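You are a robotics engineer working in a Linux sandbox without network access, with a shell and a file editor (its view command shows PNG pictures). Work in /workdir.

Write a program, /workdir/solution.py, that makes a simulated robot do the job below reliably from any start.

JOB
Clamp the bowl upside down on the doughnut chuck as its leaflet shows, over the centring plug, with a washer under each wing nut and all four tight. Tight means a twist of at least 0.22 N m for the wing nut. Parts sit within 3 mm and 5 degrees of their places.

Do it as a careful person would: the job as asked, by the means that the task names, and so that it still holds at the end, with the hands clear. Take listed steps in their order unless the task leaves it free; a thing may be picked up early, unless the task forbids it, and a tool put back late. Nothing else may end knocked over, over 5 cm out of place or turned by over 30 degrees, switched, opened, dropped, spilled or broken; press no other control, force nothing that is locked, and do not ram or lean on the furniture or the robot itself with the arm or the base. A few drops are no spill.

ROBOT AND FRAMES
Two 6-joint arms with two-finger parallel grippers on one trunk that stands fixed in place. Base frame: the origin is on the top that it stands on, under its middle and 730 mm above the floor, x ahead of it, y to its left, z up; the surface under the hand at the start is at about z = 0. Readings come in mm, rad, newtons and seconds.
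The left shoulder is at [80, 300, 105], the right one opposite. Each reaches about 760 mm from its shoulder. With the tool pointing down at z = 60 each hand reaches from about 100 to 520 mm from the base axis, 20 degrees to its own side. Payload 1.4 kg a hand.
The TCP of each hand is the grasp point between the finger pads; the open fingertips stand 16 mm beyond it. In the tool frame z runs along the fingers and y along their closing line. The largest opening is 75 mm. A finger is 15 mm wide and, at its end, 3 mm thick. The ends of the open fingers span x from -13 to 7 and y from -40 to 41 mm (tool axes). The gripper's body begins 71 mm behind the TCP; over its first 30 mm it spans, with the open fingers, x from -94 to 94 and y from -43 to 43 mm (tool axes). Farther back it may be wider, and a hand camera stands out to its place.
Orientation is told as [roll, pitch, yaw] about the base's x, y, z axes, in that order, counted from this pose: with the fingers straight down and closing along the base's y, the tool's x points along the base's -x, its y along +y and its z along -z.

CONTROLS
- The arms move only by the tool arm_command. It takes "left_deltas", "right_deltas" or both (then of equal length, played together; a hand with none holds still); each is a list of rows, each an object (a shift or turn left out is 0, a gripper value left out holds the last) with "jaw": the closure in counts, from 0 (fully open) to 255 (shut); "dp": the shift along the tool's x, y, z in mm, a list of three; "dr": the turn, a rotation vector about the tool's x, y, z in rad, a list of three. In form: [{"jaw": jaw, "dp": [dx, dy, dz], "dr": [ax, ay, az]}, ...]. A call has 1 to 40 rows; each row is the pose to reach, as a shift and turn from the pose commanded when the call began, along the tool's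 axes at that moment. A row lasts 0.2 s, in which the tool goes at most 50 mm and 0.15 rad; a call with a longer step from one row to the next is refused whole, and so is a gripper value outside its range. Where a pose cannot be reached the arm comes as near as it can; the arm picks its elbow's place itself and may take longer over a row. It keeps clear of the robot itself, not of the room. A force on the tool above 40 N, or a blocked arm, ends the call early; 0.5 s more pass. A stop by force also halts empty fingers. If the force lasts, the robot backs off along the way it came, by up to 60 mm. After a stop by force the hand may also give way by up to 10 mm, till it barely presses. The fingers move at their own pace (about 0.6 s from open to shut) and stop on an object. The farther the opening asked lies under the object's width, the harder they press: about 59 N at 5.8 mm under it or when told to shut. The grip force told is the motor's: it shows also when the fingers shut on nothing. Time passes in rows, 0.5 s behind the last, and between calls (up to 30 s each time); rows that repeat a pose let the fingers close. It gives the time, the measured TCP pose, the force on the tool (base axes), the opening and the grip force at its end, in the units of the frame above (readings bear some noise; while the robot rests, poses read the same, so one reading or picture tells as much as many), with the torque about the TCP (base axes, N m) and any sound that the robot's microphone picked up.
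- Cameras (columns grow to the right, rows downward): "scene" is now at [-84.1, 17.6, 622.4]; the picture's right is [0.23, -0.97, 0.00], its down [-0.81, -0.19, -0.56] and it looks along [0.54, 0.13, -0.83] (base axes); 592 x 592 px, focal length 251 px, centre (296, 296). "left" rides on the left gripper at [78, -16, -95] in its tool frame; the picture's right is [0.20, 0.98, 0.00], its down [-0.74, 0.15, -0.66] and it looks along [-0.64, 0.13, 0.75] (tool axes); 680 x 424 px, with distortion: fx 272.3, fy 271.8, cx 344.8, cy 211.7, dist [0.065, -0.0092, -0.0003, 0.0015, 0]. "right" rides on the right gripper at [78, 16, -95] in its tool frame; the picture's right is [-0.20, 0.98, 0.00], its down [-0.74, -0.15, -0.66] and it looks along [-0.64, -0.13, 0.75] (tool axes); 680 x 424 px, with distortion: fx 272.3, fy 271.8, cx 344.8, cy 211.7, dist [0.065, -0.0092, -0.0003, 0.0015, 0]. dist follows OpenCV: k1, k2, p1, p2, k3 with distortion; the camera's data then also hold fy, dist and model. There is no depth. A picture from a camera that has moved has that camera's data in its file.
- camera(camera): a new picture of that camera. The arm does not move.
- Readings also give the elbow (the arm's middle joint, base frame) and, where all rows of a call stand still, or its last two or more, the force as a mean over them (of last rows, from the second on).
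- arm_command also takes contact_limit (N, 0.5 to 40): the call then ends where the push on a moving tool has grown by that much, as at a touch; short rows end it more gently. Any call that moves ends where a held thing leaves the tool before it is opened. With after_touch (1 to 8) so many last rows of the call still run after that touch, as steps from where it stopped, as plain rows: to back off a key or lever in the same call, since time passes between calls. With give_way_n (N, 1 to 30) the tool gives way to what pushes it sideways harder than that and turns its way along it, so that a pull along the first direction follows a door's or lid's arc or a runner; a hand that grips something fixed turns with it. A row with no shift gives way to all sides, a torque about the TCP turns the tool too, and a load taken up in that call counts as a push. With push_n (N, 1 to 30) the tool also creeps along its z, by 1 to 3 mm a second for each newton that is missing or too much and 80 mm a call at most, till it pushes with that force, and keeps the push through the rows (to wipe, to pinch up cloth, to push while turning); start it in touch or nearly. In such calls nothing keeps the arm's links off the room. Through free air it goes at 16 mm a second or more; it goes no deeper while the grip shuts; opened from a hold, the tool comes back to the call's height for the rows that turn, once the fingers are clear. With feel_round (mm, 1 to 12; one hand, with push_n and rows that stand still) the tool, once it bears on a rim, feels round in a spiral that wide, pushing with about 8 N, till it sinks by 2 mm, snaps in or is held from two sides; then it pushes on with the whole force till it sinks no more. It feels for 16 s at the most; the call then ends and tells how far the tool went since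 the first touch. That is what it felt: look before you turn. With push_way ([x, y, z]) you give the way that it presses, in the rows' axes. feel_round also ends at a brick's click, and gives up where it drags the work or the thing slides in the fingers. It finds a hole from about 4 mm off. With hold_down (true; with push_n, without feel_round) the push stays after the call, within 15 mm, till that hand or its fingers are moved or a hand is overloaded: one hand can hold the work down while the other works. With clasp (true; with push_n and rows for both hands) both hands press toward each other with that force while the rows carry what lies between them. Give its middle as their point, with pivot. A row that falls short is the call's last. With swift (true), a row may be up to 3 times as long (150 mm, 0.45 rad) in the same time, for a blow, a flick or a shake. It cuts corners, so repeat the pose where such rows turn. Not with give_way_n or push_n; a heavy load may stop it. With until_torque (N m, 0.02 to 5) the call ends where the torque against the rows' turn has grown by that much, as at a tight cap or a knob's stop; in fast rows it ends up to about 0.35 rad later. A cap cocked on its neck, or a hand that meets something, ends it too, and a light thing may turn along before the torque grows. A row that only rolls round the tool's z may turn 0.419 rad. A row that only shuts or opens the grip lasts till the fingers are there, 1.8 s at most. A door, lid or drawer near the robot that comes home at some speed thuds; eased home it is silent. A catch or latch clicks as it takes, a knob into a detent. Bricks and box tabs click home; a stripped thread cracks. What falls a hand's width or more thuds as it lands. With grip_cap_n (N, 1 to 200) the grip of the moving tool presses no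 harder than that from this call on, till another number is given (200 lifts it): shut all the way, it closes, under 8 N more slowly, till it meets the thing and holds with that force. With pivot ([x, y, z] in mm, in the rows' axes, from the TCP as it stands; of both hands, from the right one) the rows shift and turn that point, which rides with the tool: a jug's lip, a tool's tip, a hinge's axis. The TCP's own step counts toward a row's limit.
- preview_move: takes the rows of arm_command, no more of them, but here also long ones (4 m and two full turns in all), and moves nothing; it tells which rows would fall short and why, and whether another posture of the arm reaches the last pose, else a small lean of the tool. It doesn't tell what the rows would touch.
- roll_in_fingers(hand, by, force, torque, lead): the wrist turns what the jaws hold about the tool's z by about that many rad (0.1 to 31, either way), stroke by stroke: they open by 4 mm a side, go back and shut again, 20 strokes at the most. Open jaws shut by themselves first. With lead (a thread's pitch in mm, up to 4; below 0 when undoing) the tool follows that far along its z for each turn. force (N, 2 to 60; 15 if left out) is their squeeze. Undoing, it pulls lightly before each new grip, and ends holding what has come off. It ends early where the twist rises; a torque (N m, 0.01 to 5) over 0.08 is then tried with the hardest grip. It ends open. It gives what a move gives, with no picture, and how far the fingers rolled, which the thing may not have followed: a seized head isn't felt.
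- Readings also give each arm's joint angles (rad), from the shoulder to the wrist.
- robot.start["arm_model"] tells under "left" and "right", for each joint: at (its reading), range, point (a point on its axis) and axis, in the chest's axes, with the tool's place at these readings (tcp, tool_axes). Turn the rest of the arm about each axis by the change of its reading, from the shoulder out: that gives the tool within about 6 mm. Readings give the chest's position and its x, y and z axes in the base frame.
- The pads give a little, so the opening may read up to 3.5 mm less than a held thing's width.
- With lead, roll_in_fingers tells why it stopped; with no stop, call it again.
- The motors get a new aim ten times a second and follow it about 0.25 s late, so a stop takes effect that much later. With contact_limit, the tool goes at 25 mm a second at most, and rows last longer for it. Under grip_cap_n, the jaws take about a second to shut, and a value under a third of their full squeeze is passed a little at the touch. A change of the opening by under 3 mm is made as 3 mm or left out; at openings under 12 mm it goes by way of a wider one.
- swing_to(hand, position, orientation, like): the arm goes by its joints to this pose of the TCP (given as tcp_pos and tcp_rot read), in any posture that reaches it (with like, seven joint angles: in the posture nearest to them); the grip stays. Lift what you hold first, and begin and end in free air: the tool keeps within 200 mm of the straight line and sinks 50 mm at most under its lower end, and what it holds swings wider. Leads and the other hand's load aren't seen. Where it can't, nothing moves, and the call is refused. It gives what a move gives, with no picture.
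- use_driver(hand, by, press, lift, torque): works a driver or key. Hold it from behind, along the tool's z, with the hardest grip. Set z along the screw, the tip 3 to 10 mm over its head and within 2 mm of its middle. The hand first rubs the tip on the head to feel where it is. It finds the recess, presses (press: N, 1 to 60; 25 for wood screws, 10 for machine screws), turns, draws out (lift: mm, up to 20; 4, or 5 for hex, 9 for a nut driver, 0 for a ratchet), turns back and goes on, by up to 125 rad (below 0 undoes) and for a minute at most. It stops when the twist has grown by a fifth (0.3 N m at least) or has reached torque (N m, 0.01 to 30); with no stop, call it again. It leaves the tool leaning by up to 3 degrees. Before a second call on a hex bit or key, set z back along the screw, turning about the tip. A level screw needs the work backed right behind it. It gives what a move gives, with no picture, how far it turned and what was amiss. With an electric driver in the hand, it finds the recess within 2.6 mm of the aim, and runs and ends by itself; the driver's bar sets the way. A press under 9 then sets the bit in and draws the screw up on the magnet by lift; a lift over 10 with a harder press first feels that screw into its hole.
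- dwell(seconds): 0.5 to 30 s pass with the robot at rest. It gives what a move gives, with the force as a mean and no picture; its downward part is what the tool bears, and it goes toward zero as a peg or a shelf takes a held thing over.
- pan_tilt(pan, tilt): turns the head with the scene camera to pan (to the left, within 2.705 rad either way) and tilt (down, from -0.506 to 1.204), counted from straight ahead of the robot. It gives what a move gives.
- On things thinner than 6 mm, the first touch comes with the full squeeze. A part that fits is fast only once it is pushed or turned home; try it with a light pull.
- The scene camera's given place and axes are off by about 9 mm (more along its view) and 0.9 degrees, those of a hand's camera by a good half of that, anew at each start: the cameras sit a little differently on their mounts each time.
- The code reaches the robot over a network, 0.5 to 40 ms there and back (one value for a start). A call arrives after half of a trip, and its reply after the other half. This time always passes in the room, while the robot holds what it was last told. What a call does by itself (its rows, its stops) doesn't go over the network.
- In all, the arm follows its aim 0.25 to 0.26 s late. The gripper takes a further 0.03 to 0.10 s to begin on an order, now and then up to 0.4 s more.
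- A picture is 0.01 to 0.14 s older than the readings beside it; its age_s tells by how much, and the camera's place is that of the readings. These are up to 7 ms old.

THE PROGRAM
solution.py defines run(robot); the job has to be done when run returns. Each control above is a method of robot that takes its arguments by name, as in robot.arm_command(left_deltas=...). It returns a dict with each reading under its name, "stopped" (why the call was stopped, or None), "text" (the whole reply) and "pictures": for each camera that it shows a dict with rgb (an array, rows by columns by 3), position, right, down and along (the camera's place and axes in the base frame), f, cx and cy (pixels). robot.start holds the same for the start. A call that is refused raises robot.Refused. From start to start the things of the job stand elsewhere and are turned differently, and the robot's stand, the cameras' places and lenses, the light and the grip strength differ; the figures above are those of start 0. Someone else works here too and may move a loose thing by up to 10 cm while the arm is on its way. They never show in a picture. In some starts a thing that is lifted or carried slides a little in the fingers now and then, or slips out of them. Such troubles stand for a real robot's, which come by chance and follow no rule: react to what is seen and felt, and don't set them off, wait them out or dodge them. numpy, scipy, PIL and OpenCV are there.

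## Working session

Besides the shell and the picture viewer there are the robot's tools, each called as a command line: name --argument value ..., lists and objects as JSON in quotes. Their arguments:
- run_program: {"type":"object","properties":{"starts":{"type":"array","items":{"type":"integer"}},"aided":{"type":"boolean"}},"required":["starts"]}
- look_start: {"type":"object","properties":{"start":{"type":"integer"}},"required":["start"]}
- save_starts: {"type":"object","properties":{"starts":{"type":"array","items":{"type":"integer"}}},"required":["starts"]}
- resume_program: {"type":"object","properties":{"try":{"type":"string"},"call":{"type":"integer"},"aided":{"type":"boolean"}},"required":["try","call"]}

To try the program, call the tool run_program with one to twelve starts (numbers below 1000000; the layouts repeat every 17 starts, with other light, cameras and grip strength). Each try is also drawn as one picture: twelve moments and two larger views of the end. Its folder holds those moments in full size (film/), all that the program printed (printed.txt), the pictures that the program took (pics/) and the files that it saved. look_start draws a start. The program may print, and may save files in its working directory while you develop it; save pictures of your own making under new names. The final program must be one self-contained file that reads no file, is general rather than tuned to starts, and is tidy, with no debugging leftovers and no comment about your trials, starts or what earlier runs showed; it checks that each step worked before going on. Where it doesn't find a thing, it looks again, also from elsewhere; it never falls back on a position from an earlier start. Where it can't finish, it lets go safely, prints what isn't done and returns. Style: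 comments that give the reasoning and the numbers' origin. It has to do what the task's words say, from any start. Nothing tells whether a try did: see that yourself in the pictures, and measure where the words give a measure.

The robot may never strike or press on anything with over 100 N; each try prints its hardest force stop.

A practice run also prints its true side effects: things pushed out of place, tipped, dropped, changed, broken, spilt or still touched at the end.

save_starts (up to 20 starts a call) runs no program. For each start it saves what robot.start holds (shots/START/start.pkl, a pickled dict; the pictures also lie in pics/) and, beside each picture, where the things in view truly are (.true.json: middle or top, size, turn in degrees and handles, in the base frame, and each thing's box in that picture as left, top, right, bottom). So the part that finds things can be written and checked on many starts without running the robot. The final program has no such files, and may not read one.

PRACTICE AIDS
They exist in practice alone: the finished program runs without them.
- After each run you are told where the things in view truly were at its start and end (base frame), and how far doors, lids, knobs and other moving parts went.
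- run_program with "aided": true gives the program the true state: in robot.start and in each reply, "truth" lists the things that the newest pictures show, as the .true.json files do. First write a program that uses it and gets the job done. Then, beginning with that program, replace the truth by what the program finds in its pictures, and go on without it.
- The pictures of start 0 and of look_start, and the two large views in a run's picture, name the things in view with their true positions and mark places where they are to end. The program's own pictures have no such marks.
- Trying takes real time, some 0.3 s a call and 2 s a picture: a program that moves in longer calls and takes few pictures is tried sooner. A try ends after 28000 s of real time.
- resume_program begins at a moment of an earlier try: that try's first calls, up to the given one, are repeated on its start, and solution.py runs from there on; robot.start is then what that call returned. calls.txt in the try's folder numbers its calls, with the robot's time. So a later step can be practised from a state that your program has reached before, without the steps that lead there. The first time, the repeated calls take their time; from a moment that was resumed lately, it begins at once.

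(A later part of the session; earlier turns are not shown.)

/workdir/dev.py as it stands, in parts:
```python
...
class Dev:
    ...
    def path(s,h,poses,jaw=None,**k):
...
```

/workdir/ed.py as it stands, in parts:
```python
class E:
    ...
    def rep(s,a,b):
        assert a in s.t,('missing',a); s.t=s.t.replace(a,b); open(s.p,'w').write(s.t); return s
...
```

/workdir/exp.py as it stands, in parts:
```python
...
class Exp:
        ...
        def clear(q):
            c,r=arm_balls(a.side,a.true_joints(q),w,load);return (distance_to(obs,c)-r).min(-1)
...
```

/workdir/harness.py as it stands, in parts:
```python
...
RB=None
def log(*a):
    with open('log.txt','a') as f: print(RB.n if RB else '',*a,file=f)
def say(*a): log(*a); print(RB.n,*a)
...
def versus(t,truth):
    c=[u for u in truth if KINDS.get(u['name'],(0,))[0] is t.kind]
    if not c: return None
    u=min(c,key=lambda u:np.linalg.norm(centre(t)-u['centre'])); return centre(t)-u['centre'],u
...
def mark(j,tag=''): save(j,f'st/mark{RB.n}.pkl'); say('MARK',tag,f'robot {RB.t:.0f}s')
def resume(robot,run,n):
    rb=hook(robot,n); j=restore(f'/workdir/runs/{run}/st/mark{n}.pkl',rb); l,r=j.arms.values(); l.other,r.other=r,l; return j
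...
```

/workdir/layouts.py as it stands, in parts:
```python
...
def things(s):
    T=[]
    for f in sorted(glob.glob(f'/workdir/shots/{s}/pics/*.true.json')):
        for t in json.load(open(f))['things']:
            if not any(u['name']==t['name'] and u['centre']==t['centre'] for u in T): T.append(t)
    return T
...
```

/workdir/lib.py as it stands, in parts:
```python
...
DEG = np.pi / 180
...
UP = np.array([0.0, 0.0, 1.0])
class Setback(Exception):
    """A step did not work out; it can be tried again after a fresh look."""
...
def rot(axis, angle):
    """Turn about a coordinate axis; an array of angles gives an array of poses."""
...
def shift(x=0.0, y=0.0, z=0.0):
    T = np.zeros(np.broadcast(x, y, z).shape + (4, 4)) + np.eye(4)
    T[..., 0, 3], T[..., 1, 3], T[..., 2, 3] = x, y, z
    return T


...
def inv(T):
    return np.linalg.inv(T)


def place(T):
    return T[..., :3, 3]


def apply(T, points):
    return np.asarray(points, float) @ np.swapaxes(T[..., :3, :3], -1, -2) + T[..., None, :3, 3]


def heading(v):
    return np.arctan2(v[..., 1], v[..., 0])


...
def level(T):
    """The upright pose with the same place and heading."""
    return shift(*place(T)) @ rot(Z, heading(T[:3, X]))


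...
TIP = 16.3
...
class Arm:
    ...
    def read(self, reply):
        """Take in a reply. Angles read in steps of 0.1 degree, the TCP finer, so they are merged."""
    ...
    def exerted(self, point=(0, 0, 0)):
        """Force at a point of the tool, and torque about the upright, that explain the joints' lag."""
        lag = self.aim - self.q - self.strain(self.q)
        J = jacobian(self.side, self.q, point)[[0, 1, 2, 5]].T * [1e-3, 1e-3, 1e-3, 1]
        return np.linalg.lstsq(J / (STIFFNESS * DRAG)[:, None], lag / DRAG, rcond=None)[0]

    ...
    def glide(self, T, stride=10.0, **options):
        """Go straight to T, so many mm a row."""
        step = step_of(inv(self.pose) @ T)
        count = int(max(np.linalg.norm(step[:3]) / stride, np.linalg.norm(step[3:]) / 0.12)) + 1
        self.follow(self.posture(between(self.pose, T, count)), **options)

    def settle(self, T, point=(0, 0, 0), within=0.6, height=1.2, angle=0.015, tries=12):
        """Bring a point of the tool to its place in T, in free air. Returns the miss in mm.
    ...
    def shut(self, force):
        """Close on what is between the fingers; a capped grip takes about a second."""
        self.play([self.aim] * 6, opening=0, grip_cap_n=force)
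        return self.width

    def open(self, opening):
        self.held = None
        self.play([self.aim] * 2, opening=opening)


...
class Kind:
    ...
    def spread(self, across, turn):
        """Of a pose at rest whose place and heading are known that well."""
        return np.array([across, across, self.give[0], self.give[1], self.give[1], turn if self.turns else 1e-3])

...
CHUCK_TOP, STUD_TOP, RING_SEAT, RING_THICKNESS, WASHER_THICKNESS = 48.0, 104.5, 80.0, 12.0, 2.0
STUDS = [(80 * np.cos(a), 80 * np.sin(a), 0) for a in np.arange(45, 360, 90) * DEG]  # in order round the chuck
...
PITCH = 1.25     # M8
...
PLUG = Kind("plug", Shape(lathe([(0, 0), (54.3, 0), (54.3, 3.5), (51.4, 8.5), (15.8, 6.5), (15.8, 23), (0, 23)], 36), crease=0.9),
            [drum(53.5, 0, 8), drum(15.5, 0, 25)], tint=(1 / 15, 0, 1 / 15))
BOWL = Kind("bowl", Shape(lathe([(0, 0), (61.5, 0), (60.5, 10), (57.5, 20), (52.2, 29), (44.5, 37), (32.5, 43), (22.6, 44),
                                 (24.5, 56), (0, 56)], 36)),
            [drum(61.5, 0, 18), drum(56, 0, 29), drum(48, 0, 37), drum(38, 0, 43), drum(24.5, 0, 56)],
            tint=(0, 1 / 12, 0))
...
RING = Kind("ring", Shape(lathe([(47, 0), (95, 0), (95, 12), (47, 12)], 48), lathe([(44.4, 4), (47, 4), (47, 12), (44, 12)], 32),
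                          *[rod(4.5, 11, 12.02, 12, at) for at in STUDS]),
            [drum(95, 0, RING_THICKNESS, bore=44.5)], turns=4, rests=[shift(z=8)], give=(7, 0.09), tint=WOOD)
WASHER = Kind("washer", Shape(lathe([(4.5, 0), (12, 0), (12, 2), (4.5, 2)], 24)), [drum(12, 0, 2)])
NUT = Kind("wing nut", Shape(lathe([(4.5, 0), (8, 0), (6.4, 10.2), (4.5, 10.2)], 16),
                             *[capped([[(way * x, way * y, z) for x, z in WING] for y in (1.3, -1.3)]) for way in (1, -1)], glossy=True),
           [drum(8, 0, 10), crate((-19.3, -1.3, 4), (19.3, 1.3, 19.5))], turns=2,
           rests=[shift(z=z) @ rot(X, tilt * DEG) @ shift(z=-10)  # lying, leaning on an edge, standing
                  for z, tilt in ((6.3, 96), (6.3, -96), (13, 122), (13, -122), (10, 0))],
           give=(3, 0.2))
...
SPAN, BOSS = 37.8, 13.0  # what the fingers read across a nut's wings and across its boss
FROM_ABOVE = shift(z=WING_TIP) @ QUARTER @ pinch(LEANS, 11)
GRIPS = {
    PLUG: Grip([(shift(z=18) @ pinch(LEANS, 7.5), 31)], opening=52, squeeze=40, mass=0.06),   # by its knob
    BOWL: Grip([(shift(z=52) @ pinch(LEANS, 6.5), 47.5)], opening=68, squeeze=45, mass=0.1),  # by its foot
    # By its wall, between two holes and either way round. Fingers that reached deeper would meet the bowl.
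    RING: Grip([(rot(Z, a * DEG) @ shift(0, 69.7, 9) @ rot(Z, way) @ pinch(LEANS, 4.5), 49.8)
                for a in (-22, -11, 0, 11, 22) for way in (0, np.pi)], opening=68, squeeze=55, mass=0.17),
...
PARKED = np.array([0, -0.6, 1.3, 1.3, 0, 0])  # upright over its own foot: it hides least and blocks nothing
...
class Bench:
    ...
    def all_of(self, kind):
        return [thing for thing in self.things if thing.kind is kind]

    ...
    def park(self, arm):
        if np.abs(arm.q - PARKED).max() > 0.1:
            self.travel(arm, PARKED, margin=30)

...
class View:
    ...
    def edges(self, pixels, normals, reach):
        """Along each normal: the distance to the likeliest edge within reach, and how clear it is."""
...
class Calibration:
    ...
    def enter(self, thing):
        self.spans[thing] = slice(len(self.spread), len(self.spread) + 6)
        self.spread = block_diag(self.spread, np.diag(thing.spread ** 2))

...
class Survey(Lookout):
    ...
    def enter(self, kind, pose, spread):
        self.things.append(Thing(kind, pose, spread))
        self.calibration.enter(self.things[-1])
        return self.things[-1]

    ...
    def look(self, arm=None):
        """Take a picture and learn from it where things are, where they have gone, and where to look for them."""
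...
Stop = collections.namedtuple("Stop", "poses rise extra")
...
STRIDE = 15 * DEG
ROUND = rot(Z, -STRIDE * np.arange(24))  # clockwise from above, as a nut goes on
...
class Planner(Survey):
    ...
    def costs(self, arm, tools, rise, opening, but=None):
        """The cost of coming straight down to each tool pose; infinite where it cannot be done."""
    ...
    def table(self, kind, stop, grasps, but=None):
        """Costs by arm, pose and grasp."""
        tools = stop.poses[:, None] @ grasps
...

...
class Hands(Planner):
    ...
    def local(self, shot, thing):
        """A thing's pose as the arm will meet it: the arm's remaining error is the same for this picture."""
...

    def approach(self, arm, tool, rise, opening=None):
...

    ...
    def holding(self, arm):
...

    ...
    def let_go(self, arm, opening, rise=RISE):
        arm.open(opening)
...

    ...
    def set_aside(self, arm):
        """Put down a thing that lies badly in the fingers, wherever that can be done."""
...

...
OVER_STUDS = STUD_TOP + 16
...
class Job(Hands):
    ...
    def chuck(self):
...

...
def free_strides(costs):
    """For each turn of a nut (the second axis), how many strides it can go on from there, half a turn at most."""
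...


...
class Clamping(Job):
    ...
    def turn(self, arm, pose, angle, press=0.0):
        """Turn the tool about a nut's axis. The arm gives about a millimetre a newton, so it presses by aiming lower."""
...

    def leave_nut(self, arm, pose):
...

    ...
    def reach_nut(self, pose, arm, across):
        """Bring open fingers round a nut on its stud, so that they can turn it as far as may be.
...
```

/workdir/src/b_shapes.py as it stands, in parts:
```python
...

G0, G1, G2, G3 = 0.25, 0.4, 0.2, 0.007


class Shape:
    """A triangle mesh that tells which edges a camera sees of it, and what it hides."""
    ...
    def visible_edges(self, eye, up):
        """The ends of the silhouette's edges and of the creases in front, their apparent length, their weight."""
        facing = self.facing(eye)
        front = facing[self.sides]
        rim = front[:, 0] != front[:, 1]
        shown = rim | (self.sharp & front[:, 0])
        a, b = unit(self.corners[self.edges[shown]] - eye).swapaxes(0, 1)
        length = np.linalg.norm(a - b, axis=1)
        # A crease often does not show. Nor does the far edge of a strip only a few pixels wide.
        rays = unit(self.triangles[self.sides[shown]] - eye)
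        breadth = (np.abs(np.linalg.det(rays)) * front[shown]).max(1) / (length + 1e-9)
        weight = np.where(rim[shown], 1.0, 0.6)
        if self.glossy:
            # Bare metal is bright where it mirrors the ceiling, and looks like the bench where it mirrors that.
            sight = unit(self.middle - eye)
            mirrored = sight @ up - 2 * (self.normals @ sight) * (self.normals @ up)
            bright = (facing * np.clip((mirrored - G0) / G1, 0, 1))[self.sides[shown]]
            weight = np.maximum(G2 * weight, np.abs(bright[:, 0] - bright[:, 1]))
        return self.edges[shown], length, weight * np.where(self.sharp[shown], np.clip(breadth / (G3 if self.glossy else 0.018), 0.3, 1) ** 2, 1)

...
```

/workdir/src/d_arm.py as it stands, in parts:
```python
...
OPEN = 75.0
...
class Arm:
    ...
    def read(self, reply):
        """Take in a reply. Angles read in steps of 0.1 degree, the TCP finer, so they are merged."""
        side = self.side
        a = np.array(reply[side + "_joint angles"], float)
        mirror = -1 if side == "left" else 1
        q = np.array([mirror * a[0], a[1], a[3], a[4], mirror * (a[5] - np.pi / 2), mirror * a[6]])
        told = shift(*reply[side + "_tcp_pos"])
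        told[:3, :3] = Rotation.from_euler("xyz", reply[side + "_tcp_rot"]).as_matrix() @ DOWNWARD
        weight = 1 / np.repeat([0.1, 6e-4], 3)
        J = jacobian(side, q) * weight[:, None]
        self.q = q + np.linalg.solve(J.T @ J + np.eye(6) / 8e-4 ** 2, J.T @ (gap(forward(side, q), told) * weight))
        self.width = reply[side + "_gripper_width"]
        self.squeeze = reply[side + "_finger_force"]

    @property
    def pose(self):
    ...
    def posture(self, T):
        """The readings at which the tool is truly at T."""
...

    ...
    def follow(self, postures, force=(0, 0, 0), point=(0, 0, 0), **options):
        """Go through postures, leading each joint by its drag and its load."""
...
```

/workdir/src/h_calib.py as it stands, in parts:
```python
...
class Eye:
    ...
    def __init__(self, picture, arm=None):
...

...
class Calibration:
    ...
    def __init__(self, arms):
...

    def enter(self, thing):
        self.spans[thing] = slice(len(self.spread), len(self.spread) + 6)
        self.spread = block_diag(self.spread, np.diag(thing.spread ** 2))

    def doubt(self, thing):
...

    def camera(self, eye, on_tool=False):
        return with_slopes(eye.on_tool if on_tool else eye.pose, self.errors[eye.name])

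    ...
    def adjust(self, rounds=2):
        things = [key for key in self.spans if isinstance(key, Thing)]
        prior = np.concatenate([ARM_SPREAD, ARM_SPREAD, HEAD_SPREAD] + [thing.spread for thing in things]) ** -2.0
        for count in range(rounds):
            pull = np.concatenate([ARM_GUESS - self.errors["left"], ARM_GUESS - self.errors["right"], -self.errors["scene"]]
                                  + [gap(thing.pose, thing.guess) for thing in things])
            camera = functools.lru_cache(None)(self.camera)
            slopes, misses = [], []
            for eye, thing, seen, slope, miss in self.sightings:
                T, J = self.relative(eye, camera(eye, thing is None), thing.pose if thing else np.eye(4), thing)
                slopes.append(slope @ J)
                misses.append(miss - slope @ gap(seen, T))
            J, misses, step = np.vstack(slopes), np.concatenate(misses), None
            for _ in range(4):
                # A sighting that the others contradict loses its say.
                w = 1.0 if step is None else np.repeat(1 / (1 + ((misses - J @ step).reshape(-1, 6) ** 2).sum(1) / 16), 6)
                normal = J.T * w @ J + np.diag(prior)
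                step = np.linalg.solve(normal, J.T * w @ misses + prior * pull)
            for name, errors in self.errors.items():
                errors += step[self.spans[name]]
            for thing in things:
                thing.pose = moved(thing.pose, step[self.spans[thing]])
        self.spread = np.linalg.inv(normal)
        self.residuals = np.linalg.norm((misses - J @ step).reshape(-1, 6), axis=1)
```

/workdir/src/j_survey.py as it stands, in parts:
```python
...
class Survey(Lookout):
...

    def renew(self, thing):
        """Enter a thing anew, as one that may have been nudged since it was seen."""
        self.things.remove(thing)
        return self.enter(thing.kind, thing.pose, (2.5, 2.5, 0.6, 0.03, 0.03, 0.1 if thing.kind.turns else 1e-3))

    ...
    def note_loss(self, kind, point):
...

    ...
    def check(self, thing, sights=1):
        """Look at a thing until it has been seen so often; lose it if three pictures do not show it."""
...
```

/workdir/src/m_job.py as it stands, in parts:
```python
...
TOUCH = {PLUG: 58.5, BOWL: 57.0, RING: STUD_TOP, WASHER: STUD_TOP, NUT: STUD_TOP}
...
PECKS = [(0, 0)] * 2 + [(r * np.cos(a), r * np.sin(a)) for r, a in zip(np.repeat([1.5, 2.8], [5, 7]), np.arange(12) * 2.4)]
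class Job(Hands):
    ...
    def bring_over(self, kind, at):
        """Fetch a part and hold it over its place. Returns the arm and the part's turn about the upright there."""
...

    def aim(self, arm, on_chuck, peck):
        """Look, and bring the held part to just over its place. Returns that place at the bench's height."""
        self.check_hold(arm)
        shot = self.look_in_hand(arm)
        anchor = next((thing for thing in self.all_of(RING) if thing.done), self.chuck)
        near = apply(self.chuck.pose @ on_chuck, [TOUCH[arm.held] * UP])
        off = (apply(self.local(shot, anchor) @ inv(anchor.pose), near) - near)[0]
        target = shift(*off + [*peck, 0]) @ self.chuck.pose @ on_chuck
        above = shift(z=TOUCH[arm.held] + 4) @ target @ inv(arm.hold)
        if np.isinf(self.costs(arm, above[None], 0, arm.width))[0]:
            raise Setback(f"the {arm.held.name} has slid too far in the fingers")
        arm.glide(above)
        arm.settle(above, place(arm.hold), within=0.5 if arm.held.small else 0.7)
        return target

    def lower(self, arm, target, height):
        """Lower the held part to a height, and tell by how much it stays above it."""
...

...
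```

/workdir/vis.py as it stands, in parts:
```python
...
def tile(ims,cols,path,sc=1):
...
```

View /workdir/runs/031_start18/film.png

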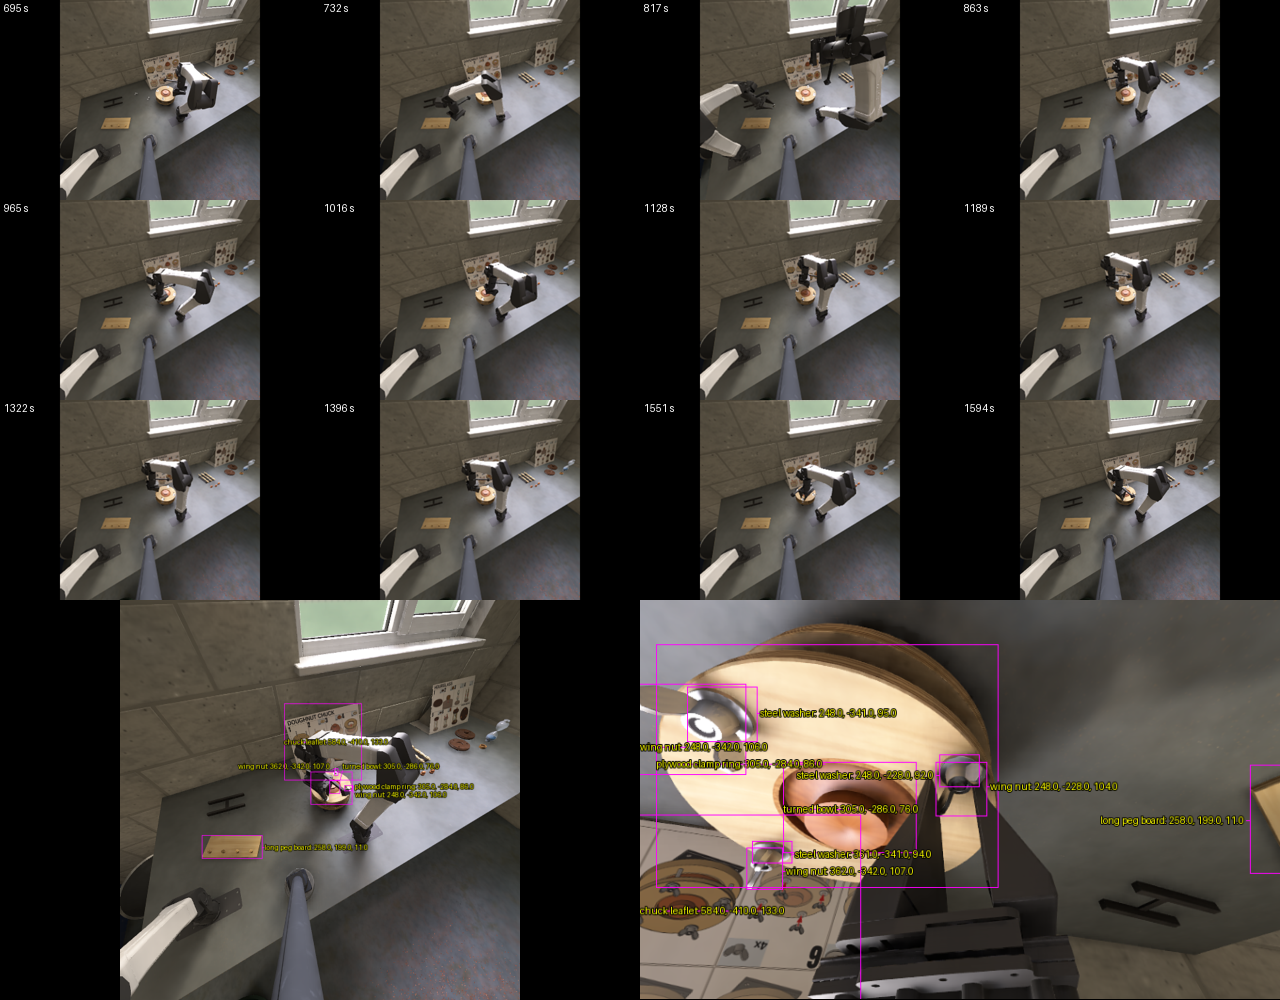

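```bash
cd /workdir; cat > solution.py <<'EOF'
import sys; sys.path.insert(0,'/workdir')
from harness import *
import harness
def rd(arm): e=arm.exerted(place(arm.hold)); return f"{-e[3]:.2f}/{harness.RB.last[arm.side+'_moment'][2]:.2f}"
def down(j,nut,height):
    j.things.remove(nut); pose=nut.pose; arm=None
    while True:
        arm,pose,grasp,n=j.reach_nut(pose,arm,2); w=arm.shut(45)
        arm.hold=inv(grasp); arm.hold[[X,Z],3]=(inv(arm.pose)@pose)[[X,Z],3]
        a=min(n*STRIDE,(pose[2,3]-height)/PITCH*2*np.pi); pose=j.turn(arm,pose,a); log(rd(arm))
        if pose[2,3]<height+.01: say('down',rd(arm)); return j.leave_nut(arm,pose)
        arm.open(52)
def fork(j,nut,torque,most=200,air=False):
    j.things.remove(nut); pose=nut.pose
    arm,pose,grasp,n=j.reach_nut(pose@rot(Z,-120*DEG),None,9) if 0 else reach(j,pose)
    arm.hold=inv(grasp)
    if air:
        p=pose; o=[]
        for k in range(8): p=j.turn(arm,p,(30 if k<3 else 5)*DEG); o.append(rd(arm))
        say('air',*o); j.turn(arm,p,-115*DEG)
    w=arm.shut(55); arm.hold[[X,Z],3]=(inv(arm.pose)@pose)[[X,Z],3]; o=[]; tot=0; t=0
    while tot<min(n*STRIDE,most*DEG)-1e-3 and t<torque:
        a=(15 if t<.2 else 5)*DEG; pose=j.turn(arm,pose,a); tot+=a; t=-arm.exerted(place(arm.hold))[3]; o.append(f'{tot/DEG:.0f}:{rd(arm)}/{arm.width}')
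    say('fork',w,n,*o); p=pose; o=[]
    for k in range(3): p=j.turn(arm,p,-3*DEG); o.append(rd(arm))
    j.look(arm); n=j.leave_nut(arm,pose); n.spread[5]=.4; j.things.remove(n); n=j.enter(NUT,pose@rot(Z,10*DEG),(1,1,1,.01,.01,.25)); n.done=True; j.look(arm); v=versus(n,harness.RB.truth)
    say('back',*o,'| counted',heading(pose[:3,0])/DEG,'seen',heading(n.pose[:3,0])/DEG,n.pose[2,3],v and (v[1]['yaw'],v[1]['centre'])); return n
def reach(j,pose):
    rise=OVER_STUDS+12-pose[2,3]; costs=j.table(NUT,Stop(pose@ROUND,rise,0),FROM_ABOVE); st=free_strides(costs)[:,8::12]
    m=np.where(st>0,st-costs[:,8::12],-np.inf); a,q,l=np.unravel_index(np.argmax(m),m.shape); arm=list(j.arms.values())[a]; grasp=ROUND[8+12*q]@FROM_ABOVE[l]
    nut=j.enter(NUT,pose,(.7,.7,1,.01,.01,.1)); j.approach(arm,pose@grasp,rise,52); shot=j.look(arm); j.things.remove(nut); pose=level(j.local(shot,nut))
    arm.glide(pose@grasp,stride=6); arm.settle(pose@grasp,(0,0,TIP),within=1.5,height=1.5,angle=.03,tries=3); return arm,pose,grasp,st[a,q,l]
def run(robot):
    j=resume(robot,'030_start18',585); 
    try:
        nuts=[t for t in j.all_of(NUT) if t.done]
        nuts=[down(j,n,94.8) for n in nuts]; mark(j,'level')
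        for r in range(2):
            for k in (0,2,1,3): nuts[k]=fork(j,nuts[k],(.4,.8)[r],air=r==0 and k<3)
        mark(j,'tight')
    except Exception: say(traceback.format_exc()[-400:])
EOF
```

```text
(no output)
```

resume_program --try "030_start18" --call 585 --aided true

```text
start 18: the program ran to its end; ended at 1744 s after 272 calls; force stops 0; side effects: none; picture: runs/032_start18/film.png
truly, at the start (base frame, mm): centring plug middle [123.0, -471.0, 13.0], turned 173.0 degrees; turned bowl middle [340.0, -511.0, 28.0], turned -156.0 degrees; plywood clamp ring middle [500.0, 144.0, 21.0], turned -91.0 degrees; steel washer middle [272.0, 286.0, 19.0], turned -115.0 degrees; steel washer middle [248.0, 236.0, 19.0], turned -115.0 degrees; steel washer middle [224.0, 185.0, 19.0], turned -115.0 degrees; steel washer middle [200.0, 134.0, 19.0], turned -115.0 degrees; wing nut middle [121.0, 121.0, 6.0], turned -104.0 degrees; wing nut middle [262.0, -11.0, 6.0], turned -82.0 degrees; wing nut middle [498.0, -33.0, 6.0], turned -71.0 degrees; wing nut middle [382.0, -132.0, 6.0], turned 132.0 degrees; ring rest middle [493.0, 198.0, 8.0], turned -96.0 degrees; long peg board middle [257.0, 200.0, 11.0], turned -115.0 degrees; chuck leaflet middle [584.0, -410.0, 133.0], turned -90.0 degrees
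truly, at the end (base frame, mm): turned bowl middle [305.0, -285.0, 76.0], turned -111.0 degrees; plywood clamp ring middle [305.0, -286.0, 86.0], turned -90.0 degrees; steel washer middle [362.0, -229.0, 94.0], turned 165.0 degrees; steel washer middle [362.0, -342.0, 93.0], turned 179.0 degrees; steel washer middle [249.0, -342.0, 93.0], turned 150.0 degrees; steel washer middle [249.0, -229.0, 94.0], turned 60.0 degrees; wing nut middle [248.0, -228.0, 105.0], turned -49.0 degrees; wing nut middle [248.0, -342.0, 104.0], turned -72.0 degrees; wing nut middle [362.0, -342.0, 104.0], turned 90.0 degrees; wing nut middle [362.0, -228.0, 105.0], turned 104.0 degrees; chuck leaflet middle [584.0, -410.0, 133.0], turned -90.0 degrees; long peg board middle [258.0, 199.0, 11.0], turned -115.0 degrees
0.08/13.7
708 back -0.09/-0.11 -0.10/-0.11 -0.05/-0.09 | counted 82.4248676948353 seen 92.4248676948353 94.5180514580631 (-101.0, [362.0, -342.0, 105.0])
720 air 0.13/0.03 0.15/0.04 0.12/0.06 0.16/0.03 0.06/0.06 0.07/-0.04 -0.00/-0.07 -0.07/-0.02
726 fork 13.7 4 15:0.06/0.10/13.7 30:0.07/0.06/13.3 45:0.04/0.00/13.3 60:0.11/0.04/13.3
733 back -0.09/-0.08 -0.10/-0.03 -0.07/-0.11 | counted 103.02863403700223 seen 110.43332058940683 94.94058713779701 (99.0, [248.0, -342.0, 105.0])
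744 fork 13.7 4 15:0.11/0.09/13.7 30:0.09/0.08/13.7 45:0.09/0.06/13.7 60:0.13/0.05/13.3
751 back -0.06/-0.04 -0.10/-0.03 -0.09/-0.08 | counted -67.17495763247217 seen -70.43140669987073 95.43711798672038 (-71.0, [362.0, -228.0, 105.0])
763 fork 14.1 8 15:0.12/-0.01/13.7 30:0.10/0.05/13.7 45:0.10/0.10/13.7 60:0.13/0.02/13.7 75:0.10/0.09/13.7 90:0.13/0.09/13.7 105:0.14/0.10/13.7 120:0.15/0.09/13.7
770 back -0.11/-0.10 -0.15/-0.06 -0.10/-0.04 | counted -46.9639545669648 seen -49.01521453997256 95.19729111055112 (-49.0, [248.0, -228.0, 105.0])
786 fork 13.7 11 15:0.16/0.04/13.7 30:0.16/0.11/13.3 45:0.12/0.11/13.3 60:0.14/0.13/13.7 75:0.12/0.12/13.3 90:0.09/0.10/13.3 105:0.14/0.06/13.3 120:0.12/0.07/13.3 135:0.11/-0.01/13.3 150:0.08/0.03/13.3 165:0.15/0.06/13.3
793 back -0.03/-0.12 -0.13/-0.05 -0.09/-0.09 | counted -85.62305458515257 seen -75.62305458515257 93.94016420776855 (90.0, [362.0, -342.0, 104.0])
818 fork 13.3 12 15:0.17/0.10/13.3 30:0.15/0.07/13.3 45:0.14/0.06/13.3 60:0.18/0.12/13.3 75:0.25/0.12/13.3 80:0.19/0.09/13.3 95:0.18/0.11/13.3 110:0.20/0.14/13.3 115:0.19/0.17/13.3 130:0.22/0.12/13.3 135:0.23/0.09/13.3 140:0.23/0.16/13.3 145:0.23/0.15/13.3 150:0.26/0.15/13.3 155:0.26/0.12/13.3 160:0.27/0.17/13.3 165:0.27/0.16/13.3 170:0.24/0.17/13.3 175:0.29/0.13/13.3 180:0.23/0.22/13.3
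825 back -0.03/-0.03 -0.06/-0.12 -0.06/-0.11 | counted -69.46405105227973 seen -84.13873591972684 93.71145746172307 (-72.0, [248.0, -342.0, 104.0])
850 fork 12.9 12 15:0.16/0.09/12.9 30:0.16/0.14/12.9 45:0.13/0.12/12.9 60:0.12/0.11/12.9 75:0.16/0.11/12.9 90:0.12/0.12/12.9 105:0.15/0.15/12.9 120:0.20/0.13/12.9 125:0.21/0.18/12.9 130:0.27/0.15/12.9 135:0.26/0.21/12.9 140:0.23/0.19/13.3 145:0.29/0.17/13.3 150:0.30/0.27/13.3 155:0.33/0.25/13.3 160:0.34/0.24/13.3 165:0.35/0.32/13.3 170:0.37/0.30/13.3 175:0.43/0.38/13.3 180:0.41/0.33/13.3
857 back -0.12/-0.10 -0.26/-0.21 -0.20/-0.16 | counted 109.58136260460934 seen 117.68054330875394 94.48226402379147 (104.0, [362.0, -228.0, 105.0])
857 MARK tight robot 1744s
```

```bash
cd /workdir && head -c 1500 runs/032_start18/printed.txt; python3 - <<'EOF'
import re
s=open('solution.py').read()
s=s[:s.index('def run')]+'''def run(robot):
    j=resume(robot,'032_start18',857); 
    try:
        nuts=sorted([t for t in j.all_of(NUT) if t.done],key=lambda t:heading(place(inv(j.chuck.pose)@t.pose)))
        for r in range(3):
            for k in (0,2,1,3): say(place(nuts[k].pose)); nuts[k]=fork(j,nuts[k],(.5,.55,.9)[r])
        mark(j,'tight')
    except Exception: say(traceback.format_exc()[-400:])
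'''
s=s.replace("(15 if t<.2 else 5)","(15 if t<torque-.15 else 7.5)").replace("/{arm.width}'","'").replace("say('fork',w,n,*o)","say('fork',w,n,*o,arm.width)").replace("range(3): p=j.turn(arm,p,-3*DEG)","range(1): p=j.turn(arm,p,-3*DEG)")
open('solution.py','w').write(s)
EOF
```

```text
590 down 0.15/0.08
618 down 0.14/0.08
634 down 0.13/0.10
641 down 0.12/0.12
643 MARK level robot 1471s
658 air 0.03/0.07 0.08/0.03 0.22/0.13 0.14/0.10 0.22/0.07 0.23/0.08 0.24/0.10 0.30/0.01
667 fork 12.2 7 15:0.05/0.10/12.2 30:0.05/0.08/11.8 45:0.14/0.12/11.8 60:0.13/0.13/11.8 75:0.15/0.10/11.8 90:0.13/0.14/11.8 105:0.19/0.10/11.8
674 back -0.34/-0.12 -0.22/-0.11 -0.14/-0.09 | counted 89.04824848866454 seen 99.04824848866454 95.73368212216543 (73.0, [248.0, -228.0, 106.0])
687 air 0.10/0.04 0.10/0.05 0.09/0.12 0.12/0.08 0.09/0.10 0.09/0.05 0.13/0.04 0.12/0.01
701 fork 13.7 12 15:0.14/0.13/13.7 30:0.11/0.10/13.7 45:0.14/0.12/13.7 60:0.15/0.09/13.7 75:0.13/0.08/13.7 90:0.10/0.12/13.7 105:0.09/0.07/13.7 120:0.15/0.08/13.7 135:0.11/0.11/13.7 150:0.12/0.05/13.7 165:0.10/0.10/13.7 180:0.17/0.08/13.7
708 back -0.09/-0.11 -0.10/-0.11 -0.05/-0.09 | counted 82.4248676948353 seen 92.4248676948353 94.5180514580631 (-101.0, [362.0, -342.0, 105.0])
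720 air 0.13/0.03 0.15/0.04 0.12/0.06 0.16/0.03 0.06/0.06 0.07/-0.04 -0.00/-0.07 -0.07/-0.02
726 fork 13.7 4 15:0.06/0.10/13.7 30:0.07/0.06/13.3 45:0.04/0.00/13.3 60:0.11/0.04/13.3
733 back -0.09/-0.08 -0.10/-0.03 -0.07/-0.11 | counted 103.02863403700223 seen 110.43332058940683 94.94058713779701 (99.0, [248.0, -342.0, 105.0])
744 fork 13.7 4 15:0.11/0.09/13.7 30:0.09/0.08/13.7 45:0.09/0.06/13.7 60:0.13/0.05/13.3
751 back -0.06/-0.04 -0.10/-0.03 -0.09/-0.08 | counted -67.17495763247217 seen -70.43140669987073 95.43711798672038 (-71.0, [362.0, -2
```

resume_program --try "032_start18" --call 857 --aided true

```text
start 18: the program ran to its end; ended at 1965 s after 158 calls; force stops 0; side effects: none; picture: runs/033_start18/film.png
truly, at the start (base frame, mm): centring plug middle [123.0, -471.0, 13.0], turned 173.0 degrees; turned bowl middle [340.0, -511.0, 28.0], turned -156.0 degrees; plywood clamp ring middle [500.0, 144.0, 21.0], turned -91.0 degrees; steel washer middle [272.0, 286.0, 19.0], turned -115.0 degrees; steel washer middle [248.0, 236.0, 19.0], turned -115.0 degrees; steel washer middle [224.0, 185.0, 19.0], turned -115.0 degrees; steel washer middle [200.0, 134.0, 19.0], turned -115.0 degrees; wing nut middle [121.0, 121.0, 6.0], turned -104.0 degrees; wing nut middle [262.0, -11.0, 6.0], turned -82.0 degrees; wing nut middle [498.0, -33.0, 6.0], turned -71.0 degrees; wing nut middle [382.0, -132.0, 6.0], turned 132.0 degrees; ring rest middle [493.0, 198.0, 8.0], turned -96.0 degrees; long peg board middle [257.0, 200.0, 11.0], turned -115.0 degrees; chuck leaflet middle [584.0, -410.0, 133.0], turned -90.0 degrees
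truly, at the end (base frame, mm): turned bowl middle [305.0, -285.0, 76.0], turned -111.0 degrees; plywood clamp ring middle [305.0, -286.0, 86.0], turned -90.0 degrees; steel washer middle [362.0, -229.0, 93.0], turned 165.0 degrees; steel washer middle [362.0, -342.0, 93.0], turned 179.0 degrees; steel washer middle [249.0, -342.0, 93.0], turned 150.0 degrees; steel washer middle [249.0, -229.0, 94.0], turned 60.0 degrees; wing nut middle [248.0, -228.0, 105.0], turned -149.0 degrees; wing nut middle [248.0, -342.0, 104.0], turned -99.0 degrees; wing nut middle [362.0, -342.0, 104.0], turned -59.0 degrees; wing nut middle [362.0, -228.0, 105.0], turned 56.0 degrees; chuck leaflet middle [584.0, -410.0, 133.0], turned -90.0 degrees; long peg board middle [258.0, 199.0, 11.0], turned -115.0 degrees
857 [ 362.32 -341.61   93.53]
875 fork 14.1 12 15:0.28/0.15 30:0.31/0.22 45:0.33/0.23 60:0.42/0.30 68:0.41/0.26 75:0.41/0.28 82:0.41/0.32 90:0.43/0.29 98:0.47/0.34 105:0.45/0.33 113:0.53/0.33 14.1
880 back 0.02/0.02 | counted 157.89373644323442 seen 151.99822445094009 93.57202699470551 (-28.0, [362.0, -342.0, 104.0])
880 [ 248.79 -228.63   94.78]
890 fork 13.7 12 15:0.27/0.17 30:0.34/0.21 45:0.44/0.43 52:0.51/0.39 13.7
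895 back -0.01/0.09 | counted -101.54857721584796 seen -93.8624999934648 94.93705166633407 (-107.0, [248.0, -228.0, 105.0])
895 [ 361.82 -227.92   94.55]
902 fork 13.3 12 15:0.54/0.42 13.3
907 back 0.03/-0.01 | counted 101.81269226734763 seen 95.63019340907707 94.29631351960172 (95.0, [362.0, -228.0, 105.0])
907 [ 249.   -341.73   93.93]
912 fork 15.5 12 15:0.94/0.82 15.2
917 back 0.59/0.60 | counted -96.39636644976287 seen -84.59327575718119 94.49353476804328 (-97.0, [248.0, -342.0, 104.0])
917 [ 362.3  -341.77   93.46]
922 fork 13.7 4 15:0.98/0.87 13.7
927 back 0.45/0.47 | counted 136.98944130054412 seen 134.64547918341012 94.16194960424664 (-46.0, [362.0, -342.0, 104.0])
927 [ 248.75 -228.59   94.14]
935 fork 13.3 9 15:0.60/0.55 13.7
940 back 0.11/0.06 | counted -110.36892379143174 seen -115.66834367473444 94.56022219297799 (-116.0, [248.0, -228.0, 105.0])
940 [ 361.89 -228.56   94.29]
948 fork 13.7 11 15:0.81/0.80 13.7
953 back 0.28/0.30 | counted 80.46369413052376 seen 89.03182545913553 94.25547225288807 (77.0, [362.0, -228.0, 105.0])
953 [ 248.93 -341.69   94.2 ]
961 fork 12.9 11 15:0.92/0.79 13.7
966 back 0.46/0.43 | counted -99.95841025153852 seen -86.90604022415931 94.24160096600106 (-99.0, [248.0, -342.0, 104.0])
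966 [ 361.63 -341.87   94.  ]
972 fork 13.7 12 15:0.97/0.85 12.9
977 back 0.47/0.35 | counted 119.06821750854405 seen 121.08958790691148 93.99435285129002 (-59.0, [362.0, -342.0, 104.0])
977 [ 248.72 -228.67   94.82]
987 fork 13.3 8 15:0.77/0.69 22:0.83/0.75 30:0.91/0.93 13.3
992 back 0.39/0.45 | counted -145.43392050812608 seen -135.01686851946494 95.54025155163309 (-149.0, [248.0, -228.0, 105.0])
992 [ 361.79 -228.86   93.95]
1000 fork 13.3 11 15:0.83/0.67 22:0.88/0.80 30:0.95/0.85 13.7
1005 back 0.44/0.40 | counted 59.05005401065004 seen 56.945549665029034 94.41542830524759 (56.0, [362.0, -228.0, 105.0])
1005 [ 248.99 -341.89   94.07]
1010 fork 13.3 11 15:0.99/0.87 14.1
1015 back 0.54/0.57 | counted -100.50115421769769 seen -99.78786942468021 94.20632718949935 (-99.0, [248.0, -342.0, 104.0])
1015 MARK tight robot 1965s
```

```bash
cd /workdir && cat ed.py && cat > src/n_nuts.py <<'EOF'


# ---------------------------------------------------------------- the nuts

NUT_SEAT = RING_SEAT + RING_THICKNESS + WASHER_THICKNESS
# The job asks for 0.22 N m. The wrist's own friction reads as 0.1, so this is about 0.4 on the nut.
TIGHT = 0.5
# What it costs to hold a nut with the hand turned on by so many strides from the grip across the wing tips.
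# At 4 to 8 strides the pads lie on the boss. At 8 the fingers' edges are close behind the wings and
# catch them if the pads slip; at the tips a slip would knock the nut round.
HOLDS = np.tile([3, np.inf, np.inf, np.inf, 3, 2, 1.5, 1, 0, np.inf, np.inf, np.inf], 2)


def screwed(pose, angle):
    """A nut's pose after so many rad clockwise."""
    return pose @ rot(Z, -angle) @ shift(z=-PITCH * angle / (2 * np.pi))


class Clamping(Job):
    """Starts the nuts and turns them stroke by stroke, as far each time as the wrist can follow."""

    def nut_on(self, at):
        for nut in self.all_of(NUT):
            if np.linalg.norm((place(inv(self.chuck.pose) @ nut.pose) - at)[:2]) < 5 and nut.pose[Z, 3] > NUT_SEAT - 5:
                nut.done = True
                return nut
        return None

    def turn(self, arm, pose, angle, press=0.0, **options):
        """Turn the tool about a nut's axis. The arm gives about a millimetre a newton, so it presses by aiming lower."""
        way = screwed(pose, np.linspace(0, angle, int(abs(angle) / 0.13) + 2)[1:])
        arm.follow(arm.posture(shift(z=-press) @ way @ inv(arm.hold)), **options)
        return way[-1]

    def start_nut(self, at):
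        """Set a nut on a stud and turn it under a light push, until a pull shows that the thread has taken it."""
        arm, on_chuck = self.bring_over(NUT, at)
        stop = Stop(shift(z=STUD_TOP) @ self.chuck.pose @ on_chuck @ ROUND, 6, 0)
        angle = STRIDE * free_strides(self.table(NUT, stop, inv(arm.hold)[None]))[self.number(arm), 0, 0]
        for peck in PECKS:
            target = self.aim(arm, on_chuck, peck)
            try:
                self.lower(arm, target, STUD_TOP - 6)
                pose = self.turn(arm, shift(z=STUD_TOP - 2) @ target, angle, press=4)
                height = place(arm.pose @ arm.hold)[Z]
                arm.glide(shift(z=7) @ pose @ inv(arm.hold), stride=3)
                if place(arm.pose @ arm.hold)[Z] < height + 3.5:
                    arm.glide(pose @ inv(arm.hold), stride=3)
                    break
            except Setback:
                # It may be on the thread by now, so it must not be carried off. A look will tell.
                pose = shift(z=STUD_TOP - 2) @ level(target) @ rot(Z, heading((inv(target) @ arm.pose @ arm.hold)[:3, X]))
                break
            arm.glide(shift(z=14) @ pose @ inv(arm.hold))
            self.turn(arm, shift(z=14) @ pose, -angle)
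        else:
            raise Setback("the wing nut does not take the thread")
        self.let_go(arm, GRIPS[NUT].opening, OVER_STUDS + 12 - pose[Z, 3])
        nut = self.enter(NUT, pose, (1, 1, 2, 0.02, 0.02, 0.15))
        self.look(arm)
        if not self.check(nut):
            raise Setback("the wing nut has not stayed on its stud")

    def ways_to_turn(self, nut, pose, caution):
        """Costs, free strides and merits of holding a nut, each by arm, turn of the hand and lean."""
        costs = self.table(NUT, Stop(pose @ ROUND, OVER_STUDS + 12 - pose[Z, 3], 0), FROM_ABOVE, nut)
        strides = free_strides(costs)
        return costs, strides, np.where(strides > 0, strides - costs - caution * HOLDS[:, None], -np.inf)

    def reach_nut(self, nut, at, caution):
        """Bring open fingers round a nut from above. Returns the arm, the nut's pose as it meets it, and the way to hold it."""
        if self.calibration.doubt_of_turn(nut) > 0.2:
            self.check(nut, len(nut.sights) + 1)
        for _ in range(3):
            merits = self.ways_to_turn(nut, level(nut.pose), caution)[2]
            if np.isinf(merits.max()):
                raise Setback("no hand can turn the wing nut on")
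            number, turn, lean = np.unravel_index(np.argmax(merits), merits.shape)
            arm, planned = list(self.arms.values())[number], level(nut.pose)
            self.approach(arm, planned @ ROUND[turn] @ FROM_ABOVE[lean], OVER_STUDS + 12 - planned[Z, 3], GRIPS[NUT].opening)
            shot = self.look(arm)
            if abs(heading((inv(planned) @ nut.pose)[:3, X])) < 0.1:
                break
        axis = apply(self.chuck.pose, [at + nut.pose[Z, 3] * UP])[0]
        pose = shift(*axis + self.misjudged(shot, axis)) @ rot(Z, heading(planned[:3, X]))
        arm.hold = inv(ROUND[turn] @ FROM_ABOVE[lean])
        arm.glide(pose @ inv(arm.hold), stride=6)
        arm.settle(pose @ inv(arm.hold), (0, 0, TIP), within=1.5, height=1.5, angle=0.03, tries=3)
        return arm, pose, turn, lean

    def swing_back(self, arm, nut, pose, turn, lean, caution):
        """Turn the open fingers back for the next stroke, unless coming anew from above gains much. Returns the hand's new turn."""
        costs, _, merits = self.ways_to_turn(nut, pose, caution)
        turns = (turn - np.arange(16)) % 24
        free = np.cumprod(np.isfinite(costs[self.number(arm), turns[1:], lean]))
        options = np.where(np.r_[1, free], merits[self.number(arm), turns, lean], -np.inf)
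        back = np.argmax(options)
        if options[back] <= merits.max() - 4:
            return None
        self.turn(arm, pose, -back * STRIDE)
        return turns[back]

    def stroke(self, arm, pose, angle, feeling):
        """Turn a nut that is held. Returns its pose, how far it went and whether it is tight."""
        if not feeling:
            return self.turn(arm, pose, angle, until_torque=TIGHT), angle, False
        # Against a tight nut the twist grows by 0.06 N m a degree, and by a third of that as a nut comes to bear.
        done, step = 0.0, 4 * DEG
        while done < angle - 1e-6:
            step = min(step, angle - done)
            pose, done = self.turn(arm, pose, step), done + step
            # Both measures are noisy, and the joints' lag reads a little higher than the motors' torque.
            twist = min(arm.twist, -arm.exerted(place(arm.hold))[3] - 0.07)
            if twist > TIGHT:
                return pose, done, True
            step = min(2 * step, 20 * DEG) if twist < 0.2 else 4 * DEG
        return pose, done, False

    def drive(self, at, angle, feeling):
        """Turn a nut on by an angle or, feeling its twist, until it is tight. Returns how far it went and whether it is."""
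        nut, caution, done, tight, arm = self.nut_on(at), 4 if feeling else 1, 0.0, False, None
        while done < angle - 1e-6 and not tight:
            arm, pose, turn, lean = self.reach_nut(nut, at, caution)
            start, doubt = pose, 1.0
            try:
                while turn is not None:
                    strides = max(self.ways_to_turn(nut, pose, caution)[1][self.number(arm), turn, lean], 1)
                    width = arm.shut(55)
                    if not (SPAN - 3 < width if turn % 12 == 0 else BOSS - 3 < width < BOSS + 7):
                        nut.done = width > BOSS - 3
                        raise Setback(f"the fingers closed to {width:.0f} mm on the wing nut")
                    arm.hold = inv(ROUND[turn] @ FROM_ABOVE[lean])
                    arm.hold[[X, Z], 3] = (inv(arm.pose) @ pose)[[X, Z], 3]
                    pose, part, tight = self.stroke(arm, pose, min(strides * STRIDE, angle - done), feeling)
                    done += part
                    arm.open(GRIPS[NUT].opening)
                    turn = None if tight or done > angle - 1e-6 else self.swing_back(arm, nut, pose, turn, lean, caution)
                # The hand and the pads give under the twist, so a tight nut is a few degrees behind.
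                pose, doubt = screwed(pose, -0.1 * tight), 0.12
            finally:
                self.revise(nut, level(nut.pose) @ inv(start) @ pose, (0.5, 0.5, 0.6 + doubt, 0.01, 0.01, doubt))
            self.rise(arm, OVER_STUDS + 12 - pose[Z, 3])
            self.look(arm)
        return done, tight

    def run_down(self, at):
        """Put a nut on a stud and spin it down to just over its washer. The ring rocks on the bowl, so none may go first."""
        for _ in range(5):
            if self.nut_on(at) is None:
                self.start_nut(at)
            nut = self.nut_on(at)
            if nut is None or not self.check(nut):
                raise Setback("the wing nut is not on its stud")
            left = nut.pose[Z, 3] - NUT_SEAT - 1.5
            if left < 0.8:
                return
            self.drive(at, left / PITCH * 2 * np.pi, False)
        raise Setback("the wing nut does not go down")

    def tighten(self):
        """Crosswise, half a turn at most at a time, until a whole round finds every nut tight already."""
        firm = 0
        for at in [STUDS[k] for k in (0, 2, 1, 3)] * 12:
            if self.nut_on(at) is None:
                self.run_down(at)
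            angle, tight = self.persist(self.drive, at, np.pi, True)
            firm = firm + 1 if tight and angle < 25 * DEG else int(tight)
            if firm == 4:
                return
        raise Setback("the wing nuts do not get tight")
EOF
cat > src/o_run.py <<'EOF'


# ---------------------------------------------------------------- seeing it through

class Worker(Clamping):
    def free_hands(self):
        """After a setback: put down what is still held, and lift the open fingers clear."""
        for arm in self.arms.values():
            if self.holding(arm):
                self.set_aside(arm)
            elif np.abs(arm.q - PARKED).max() > 0.1:
                if arm.held is not None:
                    self.note_loss(arm.held, place(arm.pose @ arm.hold))
                self.let_go(arm, min(arm.width + 12, OPEN), 25)

    def persist(self, step, *arguments):
        """Do a step, and begin it anew after each setback."""
        for count in range(8):
            try:
                if count:
                    self.free_hands()
                return step(*arguments)
            except (Setback, self.robot.Refused, np.linalg.LinAlgError) as setback:
                reason = setback
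        raise Setback(reason)

    def withdraw(self):
        for arm in self.arms.values():
            self.park(arm)

    def steps(self):
        """What is to be done, in the leaflet's order."""
        return ([("finding the chuck", self.overview)]
                + [(f"calibrating the {side} arm", self.calibrate, arm) for side, arm in self.arms.items()]
                + [(f"fitting the {kind.name}", self.seat, kind) for kind in (PLUG, BOWL, RING)]
                + [(f"fitting washer {k}", self.seat, WASHER, at) for k, at in enumerate(STUDS, 1)]
                + [(f"fitting wing nut {k}", self.run_down, at) for k, at in enumerate(STUDS, 1)]
                + [("tightening the wing nuts", self.tighten), ("taking the hands away", self.withdraw)])


def run(robot):
    worker = Worker(robot)
    steps = worker.steps()
    try:
        while steps:
            worker.persist(*steps[0][1:])
            steps.pop(0)
        print("The bowl is clamped and all four wing nuts are tight.")
    except Setback as setback:
        print(f"Stopped: {setback}. Not done: {', '.join(step[0] for step in steps)}.")
        for step in (worker.free_hands, worker.withdraw):
            with contextlib.suppress(Setback):
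                worker.persist(step)
EOF
python3 - <<'EOF'
from ed import E
E('src/d_arm.py').rep('''        self.squeeze = reply[side + "_finger_force"]
''','''        self.squeeze = reply[side + "_finger_force"]
        self.twist = reply[side + "_moment"][Z]
''')
E('src/h_calib.py').rep('''        self.spans[thing] = slice(len(self.spread), len(self.spread) + 6)
        self.spread = block_diag(self.spread, np.diag(thing.spread ** 2))
''','''        """Begin a thing's record, or begin it anew."""
        if thing not in self.spans:
            self.spans[thing] = slice(len(self.spread), len(self.spread) + 6)
            self.spread = np.pad(self.spread, (0, 6))
        span = self.spans[thing]
        self.spread[span] = self.spread[:, span] = 0
        self.spread[span, span] = np.diag(thing.spread ** 2)
        self.sightings = [sighting for sighting in self.sightings if sighting[1] is not thing]
''').rep('''    def camera(self, eye, on_tool''','''    def doubt_of_turn(self, thing):
        return np.sqrt(np.diag(self.spread)[self.spans[thing]][5])

    def camera(self, eye, on_tool''').rep('''        self.residuals = np.linalg.norm((misses - J @ step).reshape(-1, 6), axis=1)
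''','')
E('src/j_survey.py').rep('''    def renew(self''','''    def revise(self, thing, pose, spread):
        """Note that a thing has been moved to a pose."""
        thing.__init__(thing.kind, pose, spread)
        self.calibration.enter(thing)

    def renew(self''')
E('src/m_job.py').rep('''        anchor = next((thing for thing in self.all_of(RING) if thing.done), self.chuck)
        near = apply(self.chuck.pose @ on_chuck, [TOUCH[arm.held] * UP])
        off = (apply(self.local(shot, anchor) @ inv(anchor.pose), near) - near)[0]
''','''        off = self.misjudged(shot, place(self.chuck.pose @ on_chuck) + TOUCH[arm.held] * UP)
''').rep('''    def aim(self, arm''','''    def misjudged(self, shot, point):
        """How far off its true place the arm that took this picture will meet a point near the chuck."""
        anchor = next((thing for thing in self.all_of(RING) if thing.done), self.chuck)
        return apply(self.local(shot, anchor) @ inv(anchor.pose), [point])[0] - point

    def aim(self, arm''')
E('src/b_shapes.py').rep('''G0, G1, G2, G3 = 0.25, 0.4, 0.2, 0.007


''','').rep('(mirrored - G0) / G1','(mirrored - 0.25) / 0.4').rep('G2 * weight','0.2 * weight').rep('''        return self.edges[shown], length, weight * np.where(self.sharp[shown], np.clip(breadth / (G3 if self.glossy else 0.018), 0.3, 1) ** 2, 1)''','''        broad = np.clip(breadth / (0.007 if self.glossy else 0.018), 0.3, 1) ** 2
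        return self.edges[shown], length, weight * np.where(self.sharp[shown], broad, 1)''')
EOF
sed -i 's/        nut, caution, done, tight, arm = self.nut_on(at), 4 if feeling else 1, 0.0, False, None/        nut, caution, done, tight = self.nut_on(at), 4 if feeling else 1, 0.0, False/' src/n_nuts.py
python3 build.py; grep -n "residuals" *.py | head
```

```text
class E:
    def __init__(s,p): s.p='/workdir/'+p; s.t=open(s.p).read()
    def rep(s,a,b):
        assert a in s.t,('missing',a); s.t=s.t.replace(a,b); open(s.p,'w').write(s.t); return s
    def cut(s,a,b,new):
        i=s.t.index(a); j=s.t.index(b,i) if b else len(s.t); s.t=s.t[:i]+new+s.t[j:]; open(s.p,'w').write(s.t); return s
cal.py:48:    print(cal.residuals)
calall.py:12:    out=dict(errors=cal.errors,sig=np.sqrt(np.diag(cal.spread))[:52],cams=cams,things=[(t.kind.name,t.site.pose,t.truth) for t in things],rec=[(i,n,tuple(f),k) for i,n,f,k in rec],res=cal.residuals,mount={k:a.mount for k,a in arms.items()})
ext.py:36:    chi=np.sum(16*np.log1p(cal.residuals**2/16))+sum(np.sum(((cal.errors[k]-lib.ARM_GUESS)/lib.ARM_SPREAD)**2) for k in arms)+sum(np.sum((gap(x.guess,x.pose)/x.spread)**2) for x in sites)
lib_v0.py:1022:        self.residuals = np.linalg.norm((misses - J @ step).reshape(-1, 6), axis=1)
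lib_v1.py:1111:        self.residuals = np.linalg.norm((misses - J @ step).reshape(-1, 6), axis=1)
```

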